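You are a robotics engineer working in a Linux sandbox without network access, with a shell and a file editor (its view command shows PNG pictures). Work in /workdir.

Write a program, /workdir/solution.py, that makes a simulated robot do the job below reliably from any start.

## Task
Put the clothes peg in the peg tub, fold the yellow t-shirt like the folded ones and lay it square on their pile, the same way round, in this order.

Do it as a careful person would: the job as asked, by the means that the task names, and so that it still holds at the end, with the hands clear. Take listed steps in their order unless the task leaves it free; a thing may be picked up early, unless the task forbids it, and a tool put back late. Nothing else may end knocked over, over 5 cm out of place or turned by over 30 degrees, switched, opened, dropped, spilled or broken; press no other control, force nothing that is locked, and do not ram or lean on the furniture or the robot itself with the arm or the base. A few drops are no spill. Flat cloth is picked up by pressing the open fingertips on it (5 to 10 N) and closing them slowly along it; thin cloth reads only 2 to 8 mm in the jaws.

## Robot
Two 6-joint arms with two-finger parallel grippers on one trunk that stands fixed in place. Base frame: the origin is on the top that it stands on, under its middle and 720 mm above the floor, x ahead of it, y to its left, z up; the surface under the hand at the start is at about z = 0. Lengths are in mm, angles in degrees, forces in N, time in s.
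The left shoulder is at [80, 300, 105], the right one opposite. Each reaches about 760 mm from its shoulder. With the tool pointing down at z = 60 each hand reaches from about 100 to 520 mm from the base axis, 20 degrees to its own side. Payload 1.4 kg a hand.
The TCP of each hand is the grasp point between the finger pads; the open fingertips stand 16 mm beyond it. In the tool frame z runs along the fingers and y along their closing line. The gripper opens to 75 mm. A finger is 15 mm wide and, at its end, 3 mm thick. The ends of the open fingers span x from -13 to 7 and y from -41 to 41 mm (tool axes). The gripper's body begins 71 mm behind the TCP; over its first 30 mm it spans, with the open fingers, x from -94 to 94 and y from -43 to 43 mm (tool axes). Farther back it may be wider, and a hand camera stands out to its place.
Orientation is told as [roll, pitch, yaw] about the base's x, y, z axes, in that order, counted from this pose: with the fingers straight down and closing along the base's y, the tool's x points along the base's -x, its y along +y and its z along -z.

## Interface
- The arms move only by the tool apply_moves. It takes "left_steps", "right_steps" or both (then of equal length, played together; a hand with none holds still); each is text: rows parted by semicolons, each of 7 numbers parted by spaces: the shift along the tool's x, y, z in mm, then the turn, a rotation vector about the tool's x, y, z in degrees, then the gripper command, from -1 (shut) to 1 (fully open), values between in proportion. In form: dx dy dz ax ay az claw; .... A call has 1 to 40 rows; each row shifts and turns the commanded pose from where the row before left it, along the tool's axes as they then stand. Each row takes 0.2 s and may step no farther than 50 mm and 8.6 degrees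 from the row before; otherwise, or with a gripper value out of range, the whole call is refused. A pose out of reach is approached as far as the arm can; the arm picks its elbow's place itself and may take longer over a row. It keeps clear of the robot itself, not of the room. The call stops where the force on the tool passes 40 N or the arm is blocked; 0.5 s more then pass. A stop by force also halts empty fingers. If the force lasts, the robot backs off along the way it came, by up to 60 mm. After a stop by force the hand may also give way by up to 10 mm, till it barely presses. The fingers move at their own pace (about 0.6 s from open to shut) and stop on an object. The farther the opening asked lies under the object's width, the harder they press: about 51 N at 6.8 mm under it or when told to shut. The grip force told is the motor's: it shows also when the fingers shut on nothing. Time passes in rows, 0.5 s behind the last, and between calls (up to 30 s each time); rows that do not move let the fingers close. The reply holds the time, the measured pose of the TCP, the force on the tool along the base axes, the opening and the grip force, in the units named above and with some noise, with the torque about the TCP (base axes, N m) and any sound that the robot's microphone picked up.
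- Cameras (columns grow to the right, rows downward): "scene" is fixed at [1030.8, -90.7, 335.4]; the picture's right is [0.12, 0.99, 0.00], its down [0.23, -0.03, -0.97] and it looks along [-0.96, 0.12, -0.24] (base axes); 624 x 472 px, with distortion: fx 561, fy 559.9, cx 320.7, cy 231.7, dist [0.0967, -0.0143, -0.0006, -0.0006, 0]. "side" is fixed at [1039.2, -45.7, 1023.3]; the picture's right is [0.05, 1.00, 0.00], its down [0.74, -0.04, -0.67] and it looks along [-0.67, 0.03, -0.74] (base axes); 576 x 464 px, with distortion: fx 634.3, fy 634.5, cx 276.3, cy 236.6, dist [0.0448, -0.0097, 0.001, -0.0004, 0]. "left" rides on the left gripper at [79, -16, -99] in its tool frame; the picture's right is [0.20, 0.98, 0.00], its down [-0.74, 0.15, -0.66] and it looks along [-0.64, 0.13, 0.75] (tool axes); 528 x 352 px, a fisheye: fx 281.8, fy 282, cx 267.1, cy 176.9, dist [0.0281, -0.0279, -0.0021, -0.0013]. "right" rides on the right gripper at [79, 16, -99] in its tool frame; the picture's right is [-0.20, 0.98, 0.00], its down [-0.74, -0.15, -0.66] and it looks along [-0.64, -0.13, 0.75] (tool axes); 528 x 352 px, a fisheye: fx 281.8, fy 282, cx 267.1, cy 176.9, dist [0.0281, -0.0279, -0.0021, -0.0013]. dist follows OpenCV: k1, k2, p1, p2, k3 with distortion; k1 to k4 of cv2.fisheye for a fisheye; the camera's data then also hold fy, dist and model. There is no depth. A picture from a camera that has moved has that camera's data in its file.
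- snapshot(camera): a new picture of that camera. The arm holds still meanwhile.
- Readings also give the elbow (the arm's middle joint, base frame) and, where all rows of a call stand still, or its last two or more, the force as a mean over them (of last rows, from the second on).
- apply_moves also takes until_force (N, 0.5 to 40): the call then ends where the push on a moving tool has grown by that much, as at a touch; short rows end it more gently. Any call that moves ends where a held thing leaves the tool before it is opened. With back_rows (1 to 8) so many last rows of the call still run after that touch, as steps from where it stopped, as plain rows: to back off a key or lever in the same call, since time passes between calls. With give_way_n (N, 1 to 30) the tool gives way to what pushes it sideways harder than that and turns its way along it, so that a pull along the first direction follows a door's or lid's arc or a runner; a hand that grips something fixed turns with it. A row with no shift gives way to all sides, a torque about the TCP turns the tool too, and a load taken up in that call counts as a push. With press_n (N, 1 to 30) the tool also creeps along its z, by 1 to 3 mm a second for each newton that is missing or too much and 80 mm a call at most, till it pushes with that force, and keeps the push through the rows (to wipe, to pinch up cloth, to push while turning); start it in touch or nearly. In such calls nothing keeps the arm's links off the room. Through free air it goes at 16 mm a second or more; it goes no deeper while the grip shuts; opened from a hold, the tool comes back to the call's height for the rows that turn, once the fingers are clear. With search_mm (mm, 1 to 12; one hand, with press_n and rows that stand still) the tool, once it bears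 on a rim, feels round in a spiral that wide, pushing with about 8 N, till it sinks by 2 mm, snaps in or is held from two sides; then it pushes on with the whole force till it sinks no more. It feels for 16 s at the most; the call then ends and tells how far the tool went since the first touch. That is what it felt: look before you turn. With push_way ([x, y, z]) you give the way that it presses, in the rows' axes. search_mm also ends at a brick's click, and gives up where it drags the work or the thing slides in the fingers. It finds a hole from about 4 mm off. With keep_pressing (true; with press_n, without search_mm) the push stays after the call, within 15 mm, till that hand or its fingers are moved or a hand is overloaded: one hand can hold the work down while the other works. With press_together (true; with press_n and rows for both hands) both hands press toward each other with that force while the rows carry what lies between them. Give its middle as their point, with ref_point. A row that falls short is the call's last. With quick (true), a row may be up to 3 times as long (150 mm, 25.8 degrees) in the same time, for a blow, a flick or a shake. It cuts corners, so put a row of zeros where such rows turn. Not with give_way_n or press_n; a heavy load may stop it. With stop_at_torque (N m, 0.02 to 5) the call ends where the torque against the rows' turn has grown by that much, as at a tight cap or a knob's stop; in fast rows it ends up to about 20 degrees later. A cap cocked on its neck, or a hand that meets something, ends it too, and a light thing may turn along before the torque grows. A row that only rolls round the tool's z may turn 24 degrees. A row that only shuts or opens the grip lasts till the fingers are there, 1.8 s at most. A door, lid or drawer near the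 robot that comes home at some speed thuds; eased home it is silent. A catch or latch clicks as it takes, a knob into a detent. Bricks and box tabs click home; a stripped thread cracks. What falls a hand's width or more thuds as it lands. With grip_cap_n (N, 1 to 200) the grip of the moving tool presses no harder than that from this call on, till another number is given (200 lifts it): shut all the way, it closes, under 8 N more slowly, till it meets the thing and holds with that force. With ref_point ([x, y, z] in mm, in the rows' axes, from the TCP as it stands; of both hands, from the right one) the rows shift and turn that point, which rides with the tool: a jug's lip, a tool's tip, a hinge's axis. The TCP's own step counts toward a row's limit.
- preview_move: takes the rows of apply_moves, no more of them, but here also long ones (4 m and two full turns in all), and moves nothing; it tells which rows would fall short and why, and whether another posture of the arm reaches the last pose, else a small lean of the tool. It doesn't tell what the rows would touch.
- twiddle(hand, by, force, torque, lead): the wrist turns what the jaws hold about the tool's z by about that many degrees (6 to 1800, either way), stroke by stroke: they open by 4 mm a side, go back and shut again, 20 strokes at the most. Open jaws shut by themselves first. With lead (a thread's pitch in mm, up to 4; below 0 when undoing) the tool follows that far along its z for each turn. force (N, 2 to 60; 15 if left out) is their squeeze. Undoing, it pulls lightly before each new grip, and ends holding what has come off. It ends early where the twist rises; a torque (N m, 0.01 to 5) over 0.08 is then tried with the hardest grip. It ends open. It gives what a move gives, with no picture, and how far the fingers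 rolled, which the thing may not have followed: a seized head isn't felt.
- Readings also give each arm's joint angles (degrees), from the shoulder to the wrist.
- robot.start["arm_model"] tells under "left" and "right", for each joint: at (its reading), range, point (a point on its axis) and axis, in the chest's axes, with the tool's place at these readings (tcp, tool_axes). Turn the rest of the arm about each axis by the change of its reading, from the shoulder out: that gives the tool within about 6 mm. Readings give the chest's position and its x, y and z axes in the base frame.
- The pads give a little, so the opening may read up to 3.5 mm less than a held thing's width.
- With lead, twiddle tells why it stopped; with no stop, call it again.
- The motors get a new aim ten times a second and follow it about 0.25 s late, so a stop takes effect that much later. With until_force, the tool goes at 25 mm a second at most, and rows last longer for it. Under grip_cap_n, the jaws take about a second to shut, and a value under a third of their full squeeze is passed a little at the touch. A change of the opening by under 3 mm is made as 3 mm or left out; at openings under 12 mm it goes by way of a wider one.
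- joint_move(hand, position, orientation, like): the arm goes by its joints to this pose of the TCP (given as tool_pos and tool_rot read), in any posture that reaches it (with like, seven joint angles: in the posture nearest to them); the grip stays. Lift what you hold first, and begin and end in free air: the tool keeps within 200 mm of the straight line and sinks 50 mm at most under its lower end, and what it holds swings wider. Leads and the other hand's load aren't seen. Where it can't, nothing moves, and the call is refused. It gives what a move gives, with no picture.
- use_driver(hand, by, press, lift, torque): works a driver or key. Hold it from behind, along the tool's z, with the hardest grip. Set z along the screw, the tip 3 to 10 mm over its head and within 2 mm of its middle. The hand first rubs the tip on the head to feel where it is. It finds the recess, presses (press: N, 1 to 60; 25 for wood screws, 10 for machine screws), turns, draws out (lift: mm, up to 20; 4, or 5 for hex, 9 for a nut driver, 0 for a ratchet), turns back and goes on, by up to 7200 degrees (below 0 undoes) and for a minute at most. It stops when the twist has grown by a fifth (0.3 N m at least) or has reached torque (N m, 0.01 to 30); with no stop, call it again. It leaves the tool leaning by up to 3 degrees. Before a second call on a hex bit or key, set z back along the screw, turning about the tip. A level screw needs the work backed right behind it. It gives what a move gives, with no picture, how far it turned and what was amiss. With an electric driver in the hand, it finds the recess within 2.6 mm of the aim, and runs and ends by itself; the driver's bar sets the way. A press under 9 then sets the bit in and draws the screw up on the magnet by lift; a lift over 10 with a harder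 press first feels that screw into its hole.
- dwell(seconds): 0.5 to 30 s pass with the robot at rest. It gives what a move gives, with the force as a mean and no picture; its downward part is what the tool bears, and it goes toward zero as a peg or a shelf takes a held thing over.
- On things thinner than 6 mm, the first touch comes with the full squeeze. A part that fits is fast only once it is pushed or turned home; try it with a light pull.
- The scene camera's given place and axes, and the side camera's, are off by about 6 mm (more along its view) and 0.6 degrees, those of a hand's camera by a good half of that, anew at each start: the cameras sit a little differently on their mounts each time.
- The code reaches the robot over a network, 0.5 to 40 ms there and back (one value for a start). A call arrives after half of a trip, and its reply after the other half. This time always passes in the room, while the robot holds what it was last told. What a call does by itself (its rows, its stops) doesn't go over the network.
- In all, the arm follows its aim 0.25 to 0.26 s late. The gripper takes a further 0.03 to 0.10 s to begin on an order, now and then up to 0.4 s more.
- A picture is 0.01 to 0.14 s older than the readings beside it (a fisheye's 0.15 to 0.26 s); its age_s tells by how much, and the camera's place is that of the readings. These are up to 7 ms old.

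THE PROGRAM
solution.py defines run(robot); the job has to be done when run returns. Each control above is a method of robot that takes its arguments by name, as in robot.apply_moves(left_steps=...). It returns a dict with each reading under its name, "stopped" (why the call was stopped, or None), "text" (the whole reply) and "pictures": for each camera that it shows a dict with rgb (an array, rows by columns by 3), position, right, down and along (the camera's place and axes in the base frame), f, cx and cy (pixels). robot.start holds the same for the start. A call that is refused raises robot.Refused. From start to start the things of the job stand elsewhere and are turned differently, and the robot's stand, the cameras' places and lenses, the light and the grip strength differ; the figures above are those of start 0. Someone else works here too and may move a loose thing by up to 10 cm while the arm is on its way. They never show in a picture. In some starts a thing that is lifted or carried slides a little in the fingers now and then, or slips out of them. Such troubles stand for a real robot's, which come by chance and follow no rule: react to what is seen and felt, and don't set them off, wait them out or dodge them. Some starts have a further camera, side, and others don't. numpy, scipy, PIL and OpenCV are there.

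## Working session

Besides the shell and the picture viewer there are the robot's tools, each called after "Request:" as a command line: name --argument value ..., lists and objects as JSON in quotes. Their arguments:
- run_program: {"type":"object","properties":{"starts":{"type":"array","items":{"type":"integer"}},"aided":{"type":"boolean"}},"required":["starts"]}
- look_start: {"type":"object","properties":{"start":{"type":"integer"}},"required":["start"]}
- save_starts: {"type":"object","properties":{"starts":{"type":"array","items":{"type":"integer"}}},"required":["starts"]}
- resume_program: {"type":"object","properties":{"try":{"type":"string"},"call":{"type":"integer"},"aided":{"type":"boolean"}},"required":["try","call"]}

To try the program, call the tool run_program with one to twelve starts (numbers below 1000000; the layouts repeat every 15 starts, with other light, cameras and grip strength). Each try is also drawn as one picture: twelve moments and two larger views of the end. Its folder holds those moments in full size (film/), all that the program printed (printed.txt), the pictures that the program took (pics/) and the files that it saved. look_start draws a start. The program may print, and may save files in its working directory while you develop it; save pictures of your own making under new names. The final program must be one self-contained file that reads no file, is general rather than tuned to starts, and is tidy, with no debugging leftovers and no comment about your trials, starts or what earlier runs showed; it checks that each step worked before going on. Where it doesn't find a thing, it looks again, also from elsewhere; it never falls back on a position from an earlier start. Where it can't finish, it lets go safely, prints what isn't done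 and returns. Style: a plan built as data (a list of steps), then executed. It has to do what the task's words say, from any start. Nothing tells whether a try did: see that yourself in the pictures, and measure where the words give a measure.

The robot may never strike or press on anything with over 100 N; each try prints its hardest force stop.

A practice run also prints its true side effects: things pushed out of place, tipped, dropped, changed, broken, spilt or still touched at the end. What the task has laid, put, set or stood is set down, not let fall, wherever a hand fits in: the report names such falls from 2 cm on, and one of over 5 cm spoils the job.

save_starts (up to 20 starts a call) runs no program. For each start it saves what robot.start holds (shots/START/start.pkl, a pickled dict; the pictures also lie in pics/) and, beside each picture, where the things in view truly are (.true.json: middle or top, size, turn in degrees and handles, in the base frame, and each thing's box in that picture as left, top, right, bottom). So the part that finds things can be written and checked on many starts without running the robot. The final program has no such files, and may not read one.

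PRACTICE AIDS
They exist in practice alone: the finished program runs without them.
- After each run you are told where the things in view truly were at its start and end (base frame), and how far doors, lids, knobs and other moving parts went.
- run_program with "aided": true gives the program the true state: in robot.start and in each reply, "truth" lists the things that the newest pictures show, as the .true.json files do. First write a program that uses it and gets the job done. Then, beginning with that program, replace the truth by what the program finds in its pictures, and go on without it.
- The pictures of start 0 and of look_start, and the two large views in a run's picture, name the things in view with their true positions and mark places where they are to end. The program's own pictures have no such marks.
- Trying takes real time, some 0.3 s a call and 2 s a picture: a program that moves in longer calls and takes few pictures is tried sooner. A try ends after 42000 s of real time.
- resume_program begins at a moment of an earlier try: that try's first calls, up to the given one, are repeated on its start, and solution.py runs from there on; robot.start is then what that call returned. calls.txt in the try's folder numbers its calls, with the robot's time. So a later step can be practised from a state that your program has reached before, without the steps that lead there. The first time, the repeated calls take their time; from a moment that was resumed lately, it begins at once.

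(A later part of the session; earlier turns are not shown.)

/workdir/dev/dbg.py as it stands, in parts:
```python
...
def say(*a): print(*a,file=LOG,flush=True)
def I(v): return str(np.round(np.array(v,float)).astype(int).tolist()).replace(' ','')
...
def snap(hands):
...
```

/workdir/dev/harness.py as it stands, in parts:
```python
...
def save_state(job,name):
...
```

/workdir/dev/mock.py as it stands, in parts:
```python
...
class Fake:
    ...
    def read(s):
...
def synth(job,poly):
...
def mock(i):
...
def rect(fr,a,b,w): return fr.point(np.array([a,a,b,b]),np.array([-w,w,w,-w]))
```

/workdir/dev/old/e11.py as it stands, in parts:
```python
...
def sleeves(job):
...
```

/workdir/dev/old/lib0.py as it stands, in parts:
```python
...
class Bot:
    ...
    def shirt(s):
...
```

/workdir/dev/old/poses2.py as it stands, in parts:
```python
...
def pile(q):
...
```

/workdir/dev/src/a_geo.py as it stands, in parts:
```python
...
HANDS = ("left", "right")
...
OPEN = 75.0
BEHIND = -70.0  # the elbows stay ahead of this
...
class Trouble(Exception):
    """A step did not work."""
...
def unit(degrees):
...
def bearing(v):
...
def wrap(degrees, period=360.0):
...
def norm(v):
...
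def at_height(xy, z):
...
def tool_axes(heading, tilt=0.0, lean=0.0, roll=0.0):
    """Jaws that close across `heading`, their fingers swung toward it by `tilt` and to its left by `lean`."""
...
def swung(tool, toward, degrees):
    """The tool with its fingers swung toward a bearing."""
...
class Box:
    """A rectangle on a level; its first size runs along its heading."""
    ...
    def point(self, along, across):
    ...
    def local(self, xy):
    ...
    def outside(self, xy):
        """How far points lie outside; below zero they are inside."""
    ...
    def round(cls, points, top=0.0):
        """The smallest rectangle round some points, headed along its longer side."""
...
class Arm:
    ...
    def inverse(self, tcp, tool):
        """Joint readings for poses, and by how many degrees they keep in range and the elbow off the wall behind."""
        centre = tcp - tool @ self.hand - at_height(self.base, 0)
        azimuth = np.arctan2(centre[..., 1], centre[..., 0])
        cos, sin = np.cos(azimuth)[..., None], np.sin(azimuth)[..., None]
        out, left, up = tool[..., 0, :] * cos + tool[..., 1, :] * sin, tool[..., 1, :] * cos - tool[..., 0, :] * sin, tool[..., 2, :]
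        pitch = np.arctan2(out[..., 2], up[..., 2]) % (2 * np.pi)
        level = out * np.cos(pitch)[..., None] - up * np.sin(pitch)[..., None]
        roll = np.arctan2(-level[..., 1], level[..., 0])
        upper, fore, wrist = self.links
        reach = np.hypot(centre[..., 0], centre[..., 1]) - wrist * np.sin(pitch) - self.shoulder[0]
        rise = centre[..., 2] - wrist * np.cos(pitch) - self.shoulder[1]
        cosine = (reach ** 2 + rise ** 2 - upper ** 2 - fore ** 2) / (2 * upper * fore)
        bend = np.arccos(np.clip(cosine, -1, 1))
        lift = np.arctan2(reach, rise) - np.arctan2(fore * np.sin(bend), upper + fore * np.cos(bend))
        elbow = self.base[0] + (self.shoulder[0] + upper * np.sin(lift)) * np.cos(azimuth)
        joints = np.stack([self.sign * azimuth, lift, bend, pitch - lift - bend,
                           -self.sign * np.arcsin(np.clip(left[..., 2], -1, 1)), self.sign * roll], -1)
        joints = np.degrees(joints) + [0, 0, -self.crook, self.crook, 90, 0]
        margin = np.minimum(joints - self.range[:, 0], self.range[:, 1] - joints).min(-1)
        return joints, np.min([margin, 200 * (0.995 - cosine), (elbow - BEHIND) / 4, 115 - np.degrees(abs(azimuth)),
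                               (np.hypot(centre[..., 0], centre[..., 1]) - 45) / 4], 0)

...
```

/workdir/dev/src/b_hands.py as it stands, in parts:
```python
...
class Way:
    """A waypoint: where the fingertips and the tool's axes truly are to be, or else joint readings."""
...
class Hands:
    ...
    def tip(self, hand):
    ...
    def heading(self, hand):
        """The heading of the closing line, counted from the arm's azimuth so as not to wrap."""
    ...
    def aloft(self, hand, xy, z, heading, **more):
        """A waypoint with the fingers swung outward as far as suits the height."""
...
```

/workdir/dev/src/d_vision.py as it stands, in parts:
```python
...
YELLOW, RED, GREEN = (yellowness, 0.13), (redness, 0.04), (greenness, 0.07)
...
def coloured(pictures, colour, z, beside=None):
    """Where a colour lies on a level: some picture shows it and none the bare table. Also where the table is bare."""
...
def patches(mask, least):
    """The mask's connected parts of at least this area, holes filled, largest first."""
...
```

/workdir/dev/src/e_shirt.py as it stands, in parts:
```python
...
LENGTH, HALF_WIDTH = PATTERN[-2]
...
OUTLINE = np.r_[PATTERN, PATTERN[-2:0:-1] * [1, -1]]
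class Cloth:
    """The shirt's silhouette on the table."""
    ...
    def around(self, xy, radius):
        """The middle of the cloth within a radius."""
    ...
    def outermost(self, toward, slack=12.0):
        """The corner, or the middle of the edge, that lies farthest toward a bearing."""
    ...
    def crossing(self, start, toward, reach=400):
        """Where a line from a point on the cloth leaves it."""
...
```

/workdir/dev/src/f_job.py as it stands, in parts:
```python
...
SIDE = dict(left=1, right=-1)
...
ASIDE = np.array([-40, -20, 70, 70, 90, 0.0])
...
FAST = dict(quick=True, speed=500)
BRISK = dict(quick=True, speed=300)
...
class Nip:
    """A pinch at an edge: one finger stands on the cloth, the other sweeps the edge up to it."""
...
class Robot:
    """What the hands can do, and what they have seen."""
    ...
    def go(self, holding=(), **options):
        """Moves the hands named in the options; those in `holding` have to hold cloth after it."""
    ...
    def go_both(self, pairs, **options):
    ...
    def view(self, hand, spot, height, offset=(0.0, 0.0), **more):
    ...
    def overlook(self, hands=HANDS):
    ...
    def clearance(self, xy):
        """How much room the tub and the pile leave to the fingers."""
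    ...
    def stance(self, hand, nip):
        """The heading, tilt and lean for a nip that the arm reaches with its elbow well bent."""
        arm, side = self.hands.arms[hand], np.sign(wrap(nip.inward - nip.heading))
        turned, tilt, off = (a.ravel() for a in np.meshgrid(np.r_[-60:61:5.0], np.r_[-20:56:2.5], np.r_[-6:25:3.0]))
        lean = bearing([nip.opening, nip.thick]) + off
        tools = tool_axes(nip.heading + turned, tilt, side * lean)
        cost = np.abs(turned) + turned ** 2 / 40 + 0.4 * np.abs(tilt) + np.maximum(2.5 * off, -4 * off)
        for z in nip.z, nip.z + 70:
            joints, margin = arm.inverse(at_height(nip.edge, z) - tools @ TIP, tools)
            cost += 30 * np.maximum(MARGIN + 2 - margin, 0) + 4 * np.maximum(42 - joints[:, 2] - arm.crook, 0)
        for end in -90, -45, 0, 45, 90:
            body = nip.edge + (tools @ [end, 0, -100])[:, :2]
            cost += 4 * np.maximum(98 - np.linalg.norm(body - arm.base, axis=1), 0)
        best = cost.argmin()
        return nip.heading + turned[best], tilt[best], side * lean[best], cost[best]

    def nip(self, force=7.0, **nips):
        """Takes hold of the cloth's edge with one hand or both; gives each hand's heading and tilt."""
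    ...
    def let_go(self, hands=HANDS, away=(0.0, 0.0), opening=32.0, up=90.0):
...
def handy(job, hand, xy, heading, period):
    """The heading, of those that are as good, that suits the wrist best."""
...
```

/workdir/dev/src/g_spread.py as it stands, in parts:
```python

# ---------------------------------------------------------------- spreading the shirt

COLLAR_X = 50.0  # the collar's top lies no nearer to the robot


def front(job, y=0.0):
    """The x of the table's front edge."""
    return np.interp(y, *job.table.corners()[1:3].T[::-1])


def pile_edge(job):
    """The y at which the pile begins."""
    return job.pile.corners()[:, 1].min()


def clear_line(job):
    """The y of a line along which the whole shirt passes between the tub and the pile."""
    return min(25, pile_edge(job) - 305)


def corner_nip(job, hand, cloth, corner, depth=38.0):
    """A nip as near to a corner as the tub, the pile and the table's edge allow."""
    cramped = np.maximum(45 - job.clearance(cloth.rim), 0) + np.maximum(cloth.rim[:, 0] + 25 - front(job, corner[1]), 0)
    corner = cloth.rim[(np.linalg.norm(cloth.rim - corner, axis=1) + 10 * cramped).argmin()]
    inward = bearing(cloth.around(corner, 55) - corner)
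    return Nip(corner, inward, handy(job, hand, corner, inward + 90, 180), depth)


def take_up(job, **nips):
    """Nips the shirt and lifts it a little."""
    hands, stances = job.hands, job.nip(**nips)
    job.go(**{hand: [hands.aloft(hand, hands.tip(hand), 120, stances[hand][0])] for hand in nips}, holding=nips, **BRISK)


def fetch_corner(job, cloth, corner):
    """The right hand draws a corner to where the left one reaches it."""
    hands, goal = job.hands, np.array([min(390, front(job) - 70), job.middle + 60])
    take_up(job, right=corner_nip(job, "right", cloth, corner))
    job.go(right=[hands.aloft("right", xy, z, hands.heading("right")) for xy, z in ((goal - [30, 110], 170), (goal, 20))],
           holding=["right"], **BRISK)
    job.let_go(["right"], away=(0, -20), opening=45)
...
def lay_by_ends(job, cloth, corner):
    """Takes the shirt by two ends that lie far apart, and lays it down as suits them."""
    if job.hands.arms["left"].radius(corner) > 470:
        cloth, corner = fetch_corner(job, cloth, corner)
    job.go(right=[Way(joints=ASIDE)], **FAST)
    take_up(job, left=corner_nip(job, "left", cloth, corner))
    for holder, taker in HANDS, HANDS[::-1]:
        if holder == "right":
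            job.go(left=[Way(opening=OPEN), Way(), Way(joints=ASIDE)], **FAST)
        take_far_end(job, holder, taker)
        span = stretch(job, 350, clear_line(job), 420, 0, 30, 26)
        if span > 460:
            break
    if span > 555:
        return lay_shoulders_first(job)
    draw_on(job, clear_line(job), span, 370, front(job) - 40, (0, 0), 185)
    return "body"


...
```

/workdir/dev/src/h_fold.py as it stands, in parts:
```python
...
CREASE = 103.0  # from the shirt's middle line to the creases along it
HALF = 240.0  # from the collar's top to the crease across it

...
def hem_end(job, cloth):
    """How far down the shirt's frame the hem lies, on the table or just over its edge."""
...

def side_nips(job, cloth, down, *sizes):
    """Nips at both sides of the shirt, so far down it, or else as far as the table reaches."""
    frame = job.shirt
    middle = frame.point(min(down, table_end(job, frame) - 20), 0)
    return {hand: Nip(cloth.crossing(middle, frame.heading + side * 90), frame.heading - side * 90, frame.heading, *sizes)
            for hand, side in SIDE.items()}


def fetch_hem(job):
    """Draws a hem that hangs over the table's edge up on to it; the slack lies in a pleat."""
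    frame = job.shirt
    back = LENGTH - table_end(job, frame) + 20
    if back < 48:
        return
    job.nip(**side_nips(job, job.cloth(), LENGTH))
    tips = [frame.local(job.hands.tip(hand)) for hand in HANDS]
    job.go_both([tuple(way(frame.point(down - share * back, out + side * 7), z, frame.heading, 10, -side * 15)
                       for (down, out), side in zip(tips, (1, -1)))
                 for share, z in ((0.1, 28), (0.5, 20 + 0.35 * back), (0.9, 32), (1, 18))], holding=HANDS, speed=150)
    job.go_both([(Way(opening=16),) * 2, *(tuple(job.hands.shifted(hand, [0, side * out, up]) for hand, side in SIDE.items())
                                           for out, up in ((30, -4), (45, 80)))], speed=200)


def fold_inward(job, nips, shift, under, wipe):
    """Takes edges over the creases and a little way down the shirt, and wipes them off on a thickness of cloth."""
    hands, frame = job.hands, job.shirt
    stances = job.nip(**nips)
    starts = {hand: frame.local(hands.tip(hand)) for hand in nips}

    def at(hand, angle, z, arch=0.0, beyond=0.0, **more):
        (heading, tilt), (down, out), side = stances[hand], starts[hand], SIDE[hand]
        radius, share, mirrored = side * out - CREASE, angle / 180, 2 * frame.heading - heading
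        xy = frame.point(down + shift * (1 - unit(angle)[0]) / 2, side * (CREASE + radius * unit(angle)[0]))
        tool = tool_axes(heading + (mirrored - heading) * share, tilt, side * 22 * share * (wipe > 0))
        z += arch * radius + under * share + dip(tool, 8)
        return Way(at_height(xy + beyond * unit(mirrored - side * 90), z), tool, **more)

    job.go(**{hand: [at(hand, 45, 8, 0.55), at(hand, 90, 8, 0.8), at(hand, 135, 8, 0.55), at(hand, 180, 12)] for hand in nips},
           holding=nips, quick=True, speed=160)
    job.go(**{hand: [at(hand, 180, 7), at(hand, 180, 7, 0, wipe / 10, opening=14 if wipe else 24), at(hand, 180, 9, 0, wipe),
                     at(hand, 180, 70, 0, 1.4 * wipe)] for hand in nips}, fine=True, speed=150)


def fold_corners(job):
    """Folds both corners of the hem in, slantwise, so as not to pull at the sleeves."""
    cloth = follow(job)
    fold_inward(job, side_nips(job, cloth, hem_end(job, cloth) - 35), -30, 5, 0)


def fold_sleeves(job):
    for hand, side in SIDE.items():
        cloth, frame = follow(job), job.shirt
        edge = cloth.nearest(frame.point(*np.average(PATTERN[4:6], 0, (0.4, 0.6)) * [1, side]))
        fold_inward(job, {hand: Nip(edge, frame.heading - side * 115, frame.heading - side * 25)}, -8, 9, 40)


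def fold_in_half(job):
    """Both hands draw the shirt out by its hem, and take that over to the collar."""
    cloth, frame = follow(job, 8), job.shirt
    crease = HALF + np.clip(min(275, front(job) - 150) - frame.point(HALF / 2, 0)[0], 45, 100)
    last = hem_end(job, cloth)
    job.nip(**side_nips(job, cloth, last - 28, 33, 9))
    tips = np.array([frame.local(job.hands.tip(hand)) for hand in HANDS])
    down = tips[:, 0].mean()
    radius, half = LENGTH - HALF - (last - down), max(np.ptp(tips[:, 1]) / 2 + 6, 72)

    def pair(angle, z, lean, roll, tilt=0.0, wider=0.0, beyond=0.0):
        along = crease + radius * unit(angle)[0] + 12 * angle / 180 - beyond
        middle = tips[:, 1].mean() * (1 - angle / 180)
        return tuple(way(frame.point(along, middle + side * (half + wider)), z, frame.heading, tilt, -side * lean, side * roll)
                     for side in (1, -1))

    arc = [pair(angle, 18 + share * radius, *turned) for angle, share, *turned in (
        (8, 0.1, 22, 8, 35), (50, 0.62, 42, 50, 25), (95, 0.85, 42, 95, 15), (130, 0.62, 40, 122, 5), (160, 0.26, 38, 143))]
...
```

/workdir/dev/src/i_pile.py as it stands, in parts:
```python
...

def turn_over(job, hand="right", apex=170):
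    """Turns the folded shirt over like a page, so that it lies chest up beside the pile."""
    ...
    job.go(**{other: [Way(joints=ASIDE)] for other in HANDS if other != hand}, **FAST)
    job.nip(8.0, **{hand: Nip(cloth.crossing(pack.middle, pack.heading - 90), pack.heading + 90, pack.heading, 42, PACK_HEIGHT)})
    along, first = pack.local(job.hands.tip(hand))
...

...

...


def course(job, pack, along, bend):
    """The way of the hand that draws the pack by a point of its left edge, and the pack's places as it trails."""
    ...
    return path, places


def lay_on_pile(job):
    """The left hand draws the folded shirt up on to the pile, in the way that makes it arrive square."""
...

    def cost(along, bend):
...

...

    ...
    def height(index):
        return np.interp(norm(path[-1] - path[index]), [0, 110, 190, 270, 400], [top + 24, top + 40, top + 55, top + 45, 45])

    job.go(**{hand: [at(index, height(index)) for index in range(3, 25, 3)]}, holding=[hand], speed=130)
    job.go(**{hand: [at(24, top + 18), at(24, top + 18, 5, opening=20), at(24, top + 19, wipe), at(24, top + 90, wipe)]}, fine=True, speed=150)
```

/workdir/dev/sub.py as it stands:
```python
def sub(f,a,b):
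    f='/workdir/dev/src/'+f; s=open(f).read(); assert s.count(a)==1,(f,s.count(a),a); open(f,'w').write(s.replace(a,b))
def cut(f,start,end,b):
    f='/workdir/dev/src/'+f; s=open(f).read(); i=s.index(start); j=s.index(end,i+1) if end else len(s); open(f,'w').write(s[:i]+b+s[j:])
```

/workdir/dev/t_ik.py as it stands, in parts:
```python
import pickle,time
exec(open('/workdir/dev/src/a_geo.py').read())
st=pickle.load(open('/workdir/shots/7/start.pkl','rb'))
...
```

```bash
cd /workdir && cat > /tmp/ed.py <<'P'
exec(open('/workdir/dev/sub.py').read())
sub('a_geo.py','''        return joints, np.min([margin, 200 * (0.995 - cosine), (elbow - BEHIND) / 4, 115 - np.degrees(abs(azimuth)),
                               (np.hypot(centre[..., 0], centre[..., 1]) - 45) / 4], 0)''','''        body = np.linalg.norm((tcp - 62 * tool[..., 2])[..., :2] - self.base, axis=-1)
        return joints, np.min([margin, 200 * (0.995 - cosine), (elbow - BEHIND) / 4, 115 - np.degrees(abs(azimuth)),
                               (np.hypot(centre[..., 0], centre[..., 1]) - 45) / 4, (body - 153) / 4], 0)''')
sub('a_geo.py','keep in range and the elbow off the wall behind."""','keep in range, and the arm off the wall and itself."""')
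cut('f_job.py','        for end in -90, -45, 0, 45, 90:','        best = cost.argmin()','')
open('/workdir/dev/src/g_spread.py','w').write('''

# ---------------------------------------------------------------- spreading the shirt

HEM_X = 55.0  # the hem lies no nearer to the robot


def front(job, y=0.0):
    """The x of the table's front edge."""
    return np.interp(y, *job.table.corners()[1:3].T[::-1])


def pile_edge(job):
    """The y at which the pile begins."""
    return job.pile.corners()[:, 1].min()


def other(hand):
    return HANDS[1 - HANDS.index(hand)]


def corner_nip(job, hand, cloth, corner, depth=38.0):
    """A nip as near to a corner as the tub, the pile and the table's edge allow."""
    cramped = np.maximum(45 - job.clearance(cloth.rim), 0) + np.maximum(cloth.rim[:, 0] + 25 - front(job, corner[1]), 0)
    corner = cloth.rim[(np.linalg.norm(cloth.rim - corner, axis=1) + 10 * cramped).argmin()]
    inward = bearing(cloth.around(corner, 55) - corner)
    return Nip(corner, inward, handy(job, hand, corner, inward + 90, 180), depth)


def take_up(job, **nips):
    """Nips the shirt and lifts it a little."""
    hands, stances = job.hands, job.nip(**nips)
    job.go(**{hand: [hands.aloft(hand, hands.tip(hand), 120, stances[hand][0])] for hand in nips}, holding=nips, **BRISK)


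def fetch_corner(job, hand, cloth, corner):
    """One hand draws a corner to where the other one reaches it."""
    hands, goal = job.hands, np.array([min(390, front(job) - 70), job.middle / 2 - SIDE[hand] * 60])
    take_up(job, **{hand: corner_nip(job, hand, cloth, corner)})
    path = (goal + [-30, SIDE[hand] * 110], 170), (goal, 20)
    job.go(**{hand: [hands.aloft(hand, xy, z, hands.heading(hand)) for xy, z in path]}, holding=[hand], **BRISK)
    job.let_go([hand], away=(0, -20), opening=45)
    cloth = job.cloth()
    tips = cloth.tips()
    return cloth, tips[np.linalg.norm(tips - goal, axis=1).argmin()]


def take_far_end(job, holder):
    """One hand draws the shirt out into a band; the other one takes the band's end."""
    hands, side, taker = job.hands, SIDE[holder], other(holder)
    x, first = min(310, front(job) - 140), min(job.middle / 4 - side * 130, pile_edge(job) - 110)
    last = min(290, pile_edge(job)) if side > 0 else first - 390
    path = (first + side * 70, 380), (first, 590), (first + side * 80, 520), (last, 600 - 0.9 * abs(last - first))
    job.go(**{holder: [hands.aloft(holder, (x, y), z, -side * 30) for y, z in path]}, holding=[holder], **BRISK)
    pictures = []
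    for y in first + side * np.array([50, 220]):
        pictures.append(job.view(taker, np.array([x, y, 0]), 380, (0, -side * 50)))
        if patches(coloured(pictures, YELLOW, 3.0, job.pile)[0], 15000):
            break
    band = Cloth(pictures, job.table, job.pile)
    take_up(job, **{taker: corner_nip(job, taker, band, band.outermost(-side * 115), 30)})


def level_pair(job, x, y, z, span, heading=0.0):
    return tuple(job.hands.aloft(hand, (x, y + side * span / 2), z, -side * heading) for hand, side in SIDE.items())


def stretch(job, x, y, z, heading, step, give):
    """Draws the hands apart till the cloth holds them back; gives the span at which it is just taut."""
    hands = job.hands
    span = min(norm(hands.tip("left") - hands.tip("right")), 440)
    job.go_both([level_pair(job, 380, y, 320, span - 20, heading), level_pair(job, x, y, z, span - 10, heading)], holding=HANDS, **BRISK)
    for span in np.r_[span + step:640:step]:
        job.go_both([level_pair(job, x, y, z, span, heading)], holding=HANDS, touching=True, speed=150)
        got = norm(hands.tip("left") - hands.tip("right"))
        if span - got > give:
            break
    return got - give / 3


def draw_on(job, y, span, length, far, headings, clear, dragged=25):
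    """Hangs the shirt beyond the table's front edge and draws it on toward the robot.

    Its lower end, `length` under the hands, comes to lie at x = `far`, or else as near as the hands can bring it."""
    start, base = min(555, front(job) + 20), job.hands.arms["left"].base
    aside = min(abs(base[1] - span / 2 - side * y) for side in (1, -1))
    end = max(base[0] + np.sqrt(max(clear ** 2 - aside ** 2, 0)), HEM_X + 15)
    far = far or end + length
    xs = np.linspace(start - 100, end, 5)
    path = [(start, length + 55), (start, start + length - far - dragged),
            *zip(xs, np.maximum(xs + length - far - (dragged - 25) * np.linspace(0.8, 0, 5), 14)), (end, 14)]
    job.go_both([level_pair(job, x, y, z, span, np.interp(x, [end + 85, start], headings[::-1])) for x, z in path],
                holding=HANDS, quick=True, speed=220)


def lay_by_ends(job, cloth, holder, corner):
    """Takes the shirt by two ends that lie far apart, and lays it down with the hem away from the robot."""
    y = min(25, pile_edge(job) - 305)
    if job.hands.arms[holder].radius(corner) > 540:
        cloth, corner = fetch_corner(job, other(holder), cloth, corner)
    job.go(**{other(holder): [Way(joints=ASIDE)]}, **FAST)
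    take_up(job, **{holder: corner_nip(job, holder, cloth, corner)})
    take_far_end(job, holder)
    span = stretch(job, 350, y, 420, 0, 30, 26)
    if span < 460:
        job.go(**{holder: [Way(opening=OPEN), Way(), Way(joints=ASIDE)]}, **FAST)
        take_far_end(job, other(holder))
        span = stretch(job, 350, y, 420, 0, 30, 26)
    draw_on(job, y, span, 370, front(job) - 50, (0, 0), 185)
    job.let_go(away=(-5, 5), opening=36)


def lay_by_hem(job, cloth, hem, dragged=25):
    """Takes the shirt by the corners of its hem, lays it down with the collar away from the robot and folds them in."""
    hands = job.hands
    corners = sorted(hem.point(0, np.array([0.5, -0.5]) * hem.size[1]), key=lambda xy: -xy[1])
    take_up(job, **{hand: corner_nip(job, hand, cloth, corner, 34) for hand, corner in zip(HANDS, corners)})
    span = stretch(job, min(555, front(job) + 20), job.middle, LENGTH + 35, 95, 15, 15)
    draw_on(job, job.middle, span, LENGTH - 15, None, (95, 135), 140, dragged)
    middle = (hands.tip("left") + hands.tip("right"))[:2] / 2
    job.shirt = Box(middle - [15, 0], 0.0, np.zeros(2))
    turn_in_corners(job, span / 2)


def turn_in_corners(job, out):
    """The hands take the corners that they hold over the creases, slantwise, so as not to pull at the sleeves."""
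    radius = out - CREASE

    def pair(angle, z, beyond=0.0, **more):
        share = angle / 180
        along, across = 15 + 22 * share, CREASE + radius * unit(angle)[0] - beyond
        return tuple(Way(at_height(job.shirt.point(along, side * across), z),
                         swung(swung(tool_axes(-side * (135 + 45 * share)), -side * 90, 45 * share - 20), 180, 15 * share), **more)
                     for side in (1, -1))

    job.go_both([pair(45, 12 + 0.55 * radius), pair(90, 12 + 0.85 * radius), pair(135, 16 + 0.55 * radius), pair(180, 22)],
                holding=HANDS, speed=150)
    job.go_both([pair(180, 20, opening=24), pair(180, 24, 8), pair(180, 85, 5), pair(110, 160)], **BRISK)


def table_end(job, frame):
    """How far the table reaches along the shirt."""
    return (front(job, frame.middle[1]) - frame.middle[0]) / unit(frame.heading)[0]


def spread_shirt(job):
    """A lay by two ends frees the hem; a lay by the hem spreads the rest."""
    laid = None
    for attempt in range(10):
        cloth = job.cloth()
        if laid == "hem" and cloth.face > 0:
            return
        hem = cloth.hem()
        try:
            if laid == "ends" and hem:
                laid = None
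                lay_by_hem(job, cloth, hem)
                laid = "hem"
            else:
                holder, laid = "left" if laid == "hem" else "right", None
                lay_by_ends(job, cloth, holder, cloth.outermost(-90, 1))
                laid = "ends"
        except Trouble as trouble:
            job.recover(trouble)
    raise Trouble("the t-shirt couldn't be spread out")
''')
cut('h_fold.py','HALF = 240.0','def side_nips','''HALF = 240.0  # from the hem to the crease across the shirt


def follow(job, z=3.0):
    """Looks at the shirt, and shifts its frame to where the hem now lies."""
    cloth, frame = job.cloth(z=z), job.shirt
    hem = np.median([frame.local(cloth.crossing(frame.point(HALF, out), frame.heading + 180))[0] for out in (-50, 0, 50)])
    job.shirt = replace(frame, middle=frame.point(hem, 0))
    return cloth


def collar_end(job, cloth):
    """How far along the shirt's frame the collar lies, on the table or over its edge."""
    along, across = job.shirt.local(cloth.rim).T
    last = along[np.abs(across) < 80].max()
    return last if last < table_end(job, job.shirt) - 8 else max(last, LENGTH)


''')
cut('h_fold.py','def fetch_hem','def fold_inward','')
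cut('h_fold.py','def fold_corners','def fold_in_half','''def fold_sleeves(job):
    for hand, side in SIDE.items():
        cloth, frame = follow(job), job.shirt
        edge = cloth.outermost(frame.heading + side * 108, 25)
        inward = frame.heading - side * np.clip(-side * wrap(bearing(cloth.around(edge, 60) - edge) - frame.heading), 60, 125)
        shift = min(8, LENGTH - 140 - frame.local(edge)[0])
        fold_inward(job, {hand: Nip(edge, inward, inward + side * 90)}, shift, 9, 40)


''')
sub('h_fold.py','''    last = hem_end(job, cloth)
    job.nip(**side_nips(job, cloth, last - 28, 33, 9))''','''    last = collar_end(job, cloth)
    job.nip(**side_nips(job, cloth, last - 62, 33, 9))''')
sub('h_fold.py','by its hem, and take that over to the collar','by its shoulders, and take them over to the hem')
cut('i_pile.py','def turn_over','def course','')
sub('i_pile.py','def lay_on_pile(job):','def lay_on_pile(job, high=55, speed=130):')
sub('i_pile.py','[top + 24, top + 40, top + 55, top + 45, 45]','[top + 24, top + 0.72 * high, top + high, top + high - 10, 45]')
sub('i_pile.py','holding=[hand], speed=130)','holding=[hand], speed=speed)')
sub('i_pile.py','''    job.nip(8.0,''','''    job.go(right=[Way(joints=ASIDE)], **FAST)
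    job.nip(8.0,''')
P
python3 /tmp/ed.py
cat > dev/x1.py <<'P'

SNAP=('fold_in_half','lay_on_pile','draw_on','turn_in')
LAY=np.array([(222,584),(256,515),(237,533),(198,532),(244,624),(213,570),(315,529),(285,341),(264,559),(301,643),(177,630),(290,500),(208,552),(345,590),(323,239)])
def layout(): return int(np.linalg.norm(LAY-np.array(next(t for n,t in THINGS.items() if n.startswith('folded'))['centre'][:2]),axis=1).argmin())
_hem=Cloth.hem; NL=[0]; MAXL=4
def hem(c):
    h=_hem(c); NL[0]+=1; say('fit face',c.face,'hem',h and (I(h.middle),round(h.heading),round(h.size[1])))
    if NL[0]>MAXL: raise SystemError('enough')
    return h
Cloth.hem=hem
_rec=Robot.recover
def recover(job,t): say('RECOVER',t); _rec(job,t)
Robot.recover=recover
_fp=find_pack
def find_pack(job):
    c,p=_fp(job); o=p.outside(c.rim); say('pack',I(p.middle),round(p.heading),I(p.size),'out',I([o.min(),o.max()]),'badge',c.badge is not None and I(p.local(c.badge))); return c,p
def look(job):
    spot=at_height(job.pile.middle,job.pile.top)
    for off in ((0,0),(90,-150)): job.view('left',spot,330,off,opening=OPEN)
    job.overlook(); snap(job.hands)
    t=THINGS['yellow t-shirt']; say('end',{k:v for k,v in t.items() if k not in('box','name')})
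_st=stretch
def stretch(job,*a):
    s=_st(job,*a); say('span',round(s)); job.hands.robot.snapshot(camera='scene'); return s
_lh=lay_by_hem
def lay_by_hem(job,c,h):
    save_state(job,'ends'); v=110 if layout() in (2,4,6,9,12) else 25; say('dragged',v); _lh(job,c,h,v)
_lp=lay_on_pile
def lay_on_pile(job):
    v=[(55,130),(90,130),(35,200)][layout()%3]; say('variant',v); _lp(job,*v)
P
cat > dev/t_mock.py <<'P'
exec(open('/workdir/dev/mock.py').read())
UP=OUTLINE*[-1,1]+[LENGTH,0]
for i in map(int,sys.argv[1:]):
    job=mock(i); print('layout',i)
    fr=Box(np.array([front(job)-60,job.middle]),180,np.array([0,340.])); poly=fr.point(*np.minimum(UP,[300,999]).T)
    job.cloth=lambda *a,**k:(job.overlook(),synth(job,poly))[1]
    _s=stretch
    def stretch(job,x,y,z,h,*a): job.go_both([level_pair(job,380,y,320,290,h),level_pair(job,x,y,z,312,h)],**BRISK); return 312
    lay_by_hem(job,job.cloth(),fr); fr=job.shirt; print(' hem',I(fr.middle))
    poly=fr.point(*UP.T); fold_sleeves(job)
    poly=rect(fr,0,LENGTH,100); fold_in_half(job); x=job.hands.tip('left')[0]
    p=Box(np.array([fr.middle[0]+120+np.clip(min(275,front(job)-150)-fr.middle[0]-120,45,100),job.middle]),0,np.array([240,210.])); print(' pack',I(p.middle)); poly=p.corners(); _c=course; L=[]
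    def course(*a): r=_c(*a); L.append((a[2:],r)); return r
    lay_on_pile(job); course=_c; print(' along,bend',L[-1][0],'err',round(L[-1][1][1][-1].heading-job.pile.heading),'gap',round(min(q.outside([60,300]) for q in L[-1][1][1])),' t',round(job.hands.robot.t))
P
python3 dev/t_mock.py 0 4 5 9 10 7
```

```text
layout 0
   draw_on left way6 [70, 156, 14] shift 0 turn 22
   draw_on left way7 [70, 156, 14] shift 0 turn 22
   draw_on right way6 [70, -156, 14] shift 0 turn 22
   draw_on right way7 [70, -156, 14] shift 0 turn 22
 hem [55, -1]
   nip left way0 [83, 168, 124] shift 35 turn 13
   nip left way1 [83, 168, 79] shift 20 turn 5
   nip margin 3 jump 42
   nip left way0 [83, 168, 42] shift 0 turn 23
   nip left way0 [83, 168, 19] shift 0 turn 23
   nip left way0 [83, 168, 5] shift 0 turn 23
   nip right way0 [84, -172, 123] shift 35 turn 13
   nip right way1 [84, -172, 78] shift 20 turn 7
   nip margin 3 jump 31
   nip right way0 [84, -172, 41] shift 5 turn 21
   nip right way0 [84, -172, 18] shift 0 turn 25
   nip right way0 [84, -172, 4] shift 0 turn 25
 pack [275, 0]
   lay_on_pile left way6 [220, 589, 103] shift 0 turn 12
   lay_on_pile left way7 [208, 661, 93] shift 0 turn 16
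   lay_on_pile left way0 [208, 661, 87] shift 0 turn 16
   lay_on_pile left way1 [207, 666, 87] shift 0 turn 16
   lay_on_pile left way2 [199, 706, 88] shift 0 turn 20
   lay_on_pile left way3 [199, 706, 159] shift 0 turn 30
 along,bend (np.float64(4.0), np.float64(10.0)) err 0 gap 77  t 71
layout 4
   draw_on left way6 [70, 156, 14] shift 0 turn 22
   draw_on left way7 [70, 156, 14] shift 0 turn 22
   draw_on right way6 [70, -156, 14] shift 0 turn 22
   draw_on right way7 [70, -156, 14] shift 0 turn 22
 hem [55, -1]
   nip left way0 [83, 168, 124] shift 35 turn 13
   nip left way1 [83, 168, 79] shift 20 turn 5
   nip margin 3 jump 42
   nip left way0 [83, 168, 42] shift 0 turn 23
   nip left way0 [83, 168, 19] shift 0 turn 23
   nip left way0 [83, 168, 5] shift 0 turn 23
   nip right way0 [84, -172, 123] shift 35 turn 13
   nip right way1 [84, -172, 78] shift 20 turn 7
   nip margin 3 jump 31
   nip right way0 [84, -172, 41] shift 5 turn 21
   nip right way0 [84, -172, 18] shift 0 turn 25
   nip right way0 [84, -172, 4] shift 0 turn 25
 pack [275, 0]
   lay_on_pile left way4 [270, 484, 117] shift 0 turn 14
   lay_on_pile left way5 [263, 564, 119] shift 0 turn 16
   lay_on_pile left way6 [249, 644, 105] shift 0 turn 18
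   lay_on_pile left way7 [230, 724, 93] shift 0 turn 24
   lay_on_pile left way0 [230, 724, 87] shift 0 turn 22
   lay_on_pile left way1 [232, 728, 87] shift 0 turn 24
   lay_on_pile left way2 [251, 760, 88] shift 0 turn 28
   lay_on_pile left way3 [251, 760, 159] shift 0 turn 38
 along,bend (np.float64(-60.0), np.float64(50.0)) err 1 gap 54  t 72
layout 5
   draw_on left way6 [70, 156, 14] shift 0 turn 22
   draw_on left way7 [70, 156, 14] shift 0 turn 22
   draw_on right way6 [70, -156, 14] shift 0 turn 22
   draw_on right way7 [70, -156, 14] shift 0 turn 22
 hem [55, -1]
   nip left way0 [83, 168, 124] shift 35 turn 13
   nip left way1 [83, 168, 79] shift 20 turn 5
   nip margin 3 jump 42
   nip left way0 [83, 168, 42] shift 0 turn 23
   nip left way0 [83, 168, 19] shift 0 turn 23
   nip left way0 [83, 168, 5] shift 0 turn 23
   nip right way0 [84, -172, 123] shift 35 turn 13
   nip right way1 [84, -172, 78] shift 20 turn 7
   nip margin 3 jump 31
   nip right way0 [84, -172, 41] shift 5 turn 21
   nip right way0 [84, -172, 18] shift 0 turn 25
   nip right way0 [84, -172, 4] shift 0 turn 25
 pack [275, 0]
   lay_on_pile left way2 [172, 689, 88] shift 0 turn 16
   lay_on_pile left way3 [172, 689, 159] shift 0 turn 26
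 along,bend (np.float64(28.0), np.float64(10.0)) err 0 gap 58  t 71
layout 9
   draw_on left way6 [70, 156, 14] shift 0 turn 22
   draw_on left way7 [70, 156, 14] shift 0 turn 22
   draw_on right way6 [70, -156, 14] shift 0 turn 22
   draw_on right way7 [70, -156, 14] shift 0 turn 22
 hem [55, -1]
   nip left way0 [83, 168, 124] shift 35 turn 13
   nip left way1 [83, 168, 79] shift 20 turn 5
   nip margin 3 jump 42
   nip left way0 [83, 168, 42] shift 0 turn 23
   nip left way0 [83, 168, 19] shift 0 turn 23
   nip left way0 [83, 168, 5] shift 0 turn 23
   nip right way0 [84, -172, 123] shift 35 turn 13
   nip right way1 [84, -172, 78] shift 20 turn 7
   nip margin 3 jump 31
   nip right way0 [84, -172, 41] shift 5 turn 21
   nip right way0 [84, -172, 18] shift 0 turn 25
   nip right way0 [84, -172, 4] shift 0 turn 25
 pack [275, 0]
   lay_on_pile left way4 [277, 483, 117] shift 0 turn 12
   lay_on_pile left way5 [285, 563, 119] shift 0 turn 18
   lay_on_pile left way6 [295, 644, 105] shift 0 turn 22
   lay_on_pile left way7 [306, 724, 93] shift 0 turn 30
   lay_on_pile left way0 [306, 724, 87] shift 0 turn 30
   lay_on_pile left way1 [307, 729, 87] shift 0 turn 30
   lay_on_pile left way2 [318, 763, 88] shift 0 turn 36
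   lay_on_pile left way3 [318, 763, 159] shift 0 turn 46
 along,bend (np.float64(-16.0), np.float64(-10.0)) err 0 gap 74  t 72
layout 10
   draw_on left way6 [70, 156, 14] shift 0 turn 22
   draw_on left way7 [70, 156, 14] shift 0 turn 22
   draw_on right way6 [70, -156, 14] shift 0 turn 22
   draw_on right way7 [70, -156, 14] shift 0 turn 22
 hem [55, -1]
   nip left way0 [83, 168, 124] shift 35 turn 13
   nip left way1 [83, 168, 79] shift 20 turn 5
   nip margin 3 jump 42
   nip left way0 [83, 168, 42] shift 0 turn 23
   nip left way0 [83, 168, 19] shift 0 turn 23
   nip left way0 [83, 168, 5] shift 0 turn 23
   nip right way0 [84, -172, 123] shift 35 turn 13
   nip right way1 [84, -172, 78] shift 20 turn 7
   nip margin 3 jump 31
   nip right way0 [84, -172, 41] shift 5 turn 21
   nip right way0 [84, -172, 18] shift 0 turn 25
   nip right way0 [84, -172, 4] shift 0 turn 25
 pack [275, 0]
   lay_on_pile left way5 [218, 553, 120] shift 0 turn 14
   lay_on_pile left way6 [188, 632, 105] shift 0 turn 16
   lay_on_pile left way7 [150, 711, 93] shift 0 turn 20
   lay_on_pile left way0 [150, 711, 87] shift 0 turn 20
   lay_on_pile left way1 [150, 716, 87] shift 0 turn 20
   lay_on_pile left way2 [153, 756, 88] shift 0 turn 26
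   lay_on_pile left way3 [153, 756, 159] shift 0 turn 36
 along,bend (np.float64(-28.0), np.float64(60.0)) err 3 gap 56  t 71
layout 7
   draw_on right way6 [154, -196, 14] shift 0 turn 24
   draw_on right way7 [154, -196, 14] shift 0 turn 24
 hem [139, -40]
   fold_inward left way3 [159, -47, 81] shift 0 turn 12
   nip right way0 [165, -210, 123] shift 20 turn 12
   fold_inward right way3 [185, -38, 84] shift 0 turn 14
   fold_in_half right way4 [346, -126, 24] shift 0 turn 16
   fold_in_half right way1 [346, -148, 32] shift 0 turn 18
 pack [304, -40]
   lay_on_pile left way3 [306, 469, 159] shift 0 turn 22
 along,bend (np.float64(-32.0), np.float64(-20.0)) err 0 gap 72  t 67
```

```bash
cd /workdir && cat > /tmp/ed.py <<'P'
exec(open('/workdir/dev/sub.py').read())
sub('h_fold.py','''        edge = cloth.outermost(frame.heading + side * 108, 25)
''','''        along, out = (frame.local(cloth.rim) * [1, side]).T
        widest = out[along > 270].max()
        far_out = np.flatnonzero((along > 270) & (out > widest - max(0.37 * (widest - HALF_WIDTH), 6)))
        edge = cloth.rim[far_out[np.abs(along[far_out] - 315).argmin()]]
''')
P
python3 /tmp/ed.py; python3 dev/t_mock.py 0 | head -30; python3 dev/mk.py x1.py "look_round find_the_pile put_peg_in_tub make_room spread_shirt fold_sleeves fold_in_half lay_on_pile look"
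```

```text
layout 0
   draw_on left way6 [70, 156, 14] shift 0 turn 22
   draw_on left way7 [70, 156, 14] shift 0 turn 22
   draw_on right way6 [70, -156, 14] shift 0 turn 22
   draw_on right way7 [70, -156, 14] shift 0 turn 22
 hem [55, -1]
   fold_inward left way2 [372, -52, 20] shift 0 turn 12
   fold_inward left way3 [364, -66, 81] shift 0 turn 20
   fold_inward right way2 [372, 49, 20] shift 0 turn 12
   fold_inward right way3 [364, 63, 81] shift 0 turn 20
 pack [275, 0]
   lay_on_pile left way7 [208, 661, 93] shift 0 turn 16
   lay_on_pile left way0 [208, 661, 87] shift 0 turn 16
   lay_on_pile left way1 [207, 666, 87] shift 0 turn 16
   lay_on_pile left way2 [199, 706, 88] shift 0 turn 20
   lay_on_pile left way3 [199, 706, 159] shift 0 turn 30
 along,bend (np.float64(4.0), np.float64(10.0)) err 0 gap 77  t 71
```

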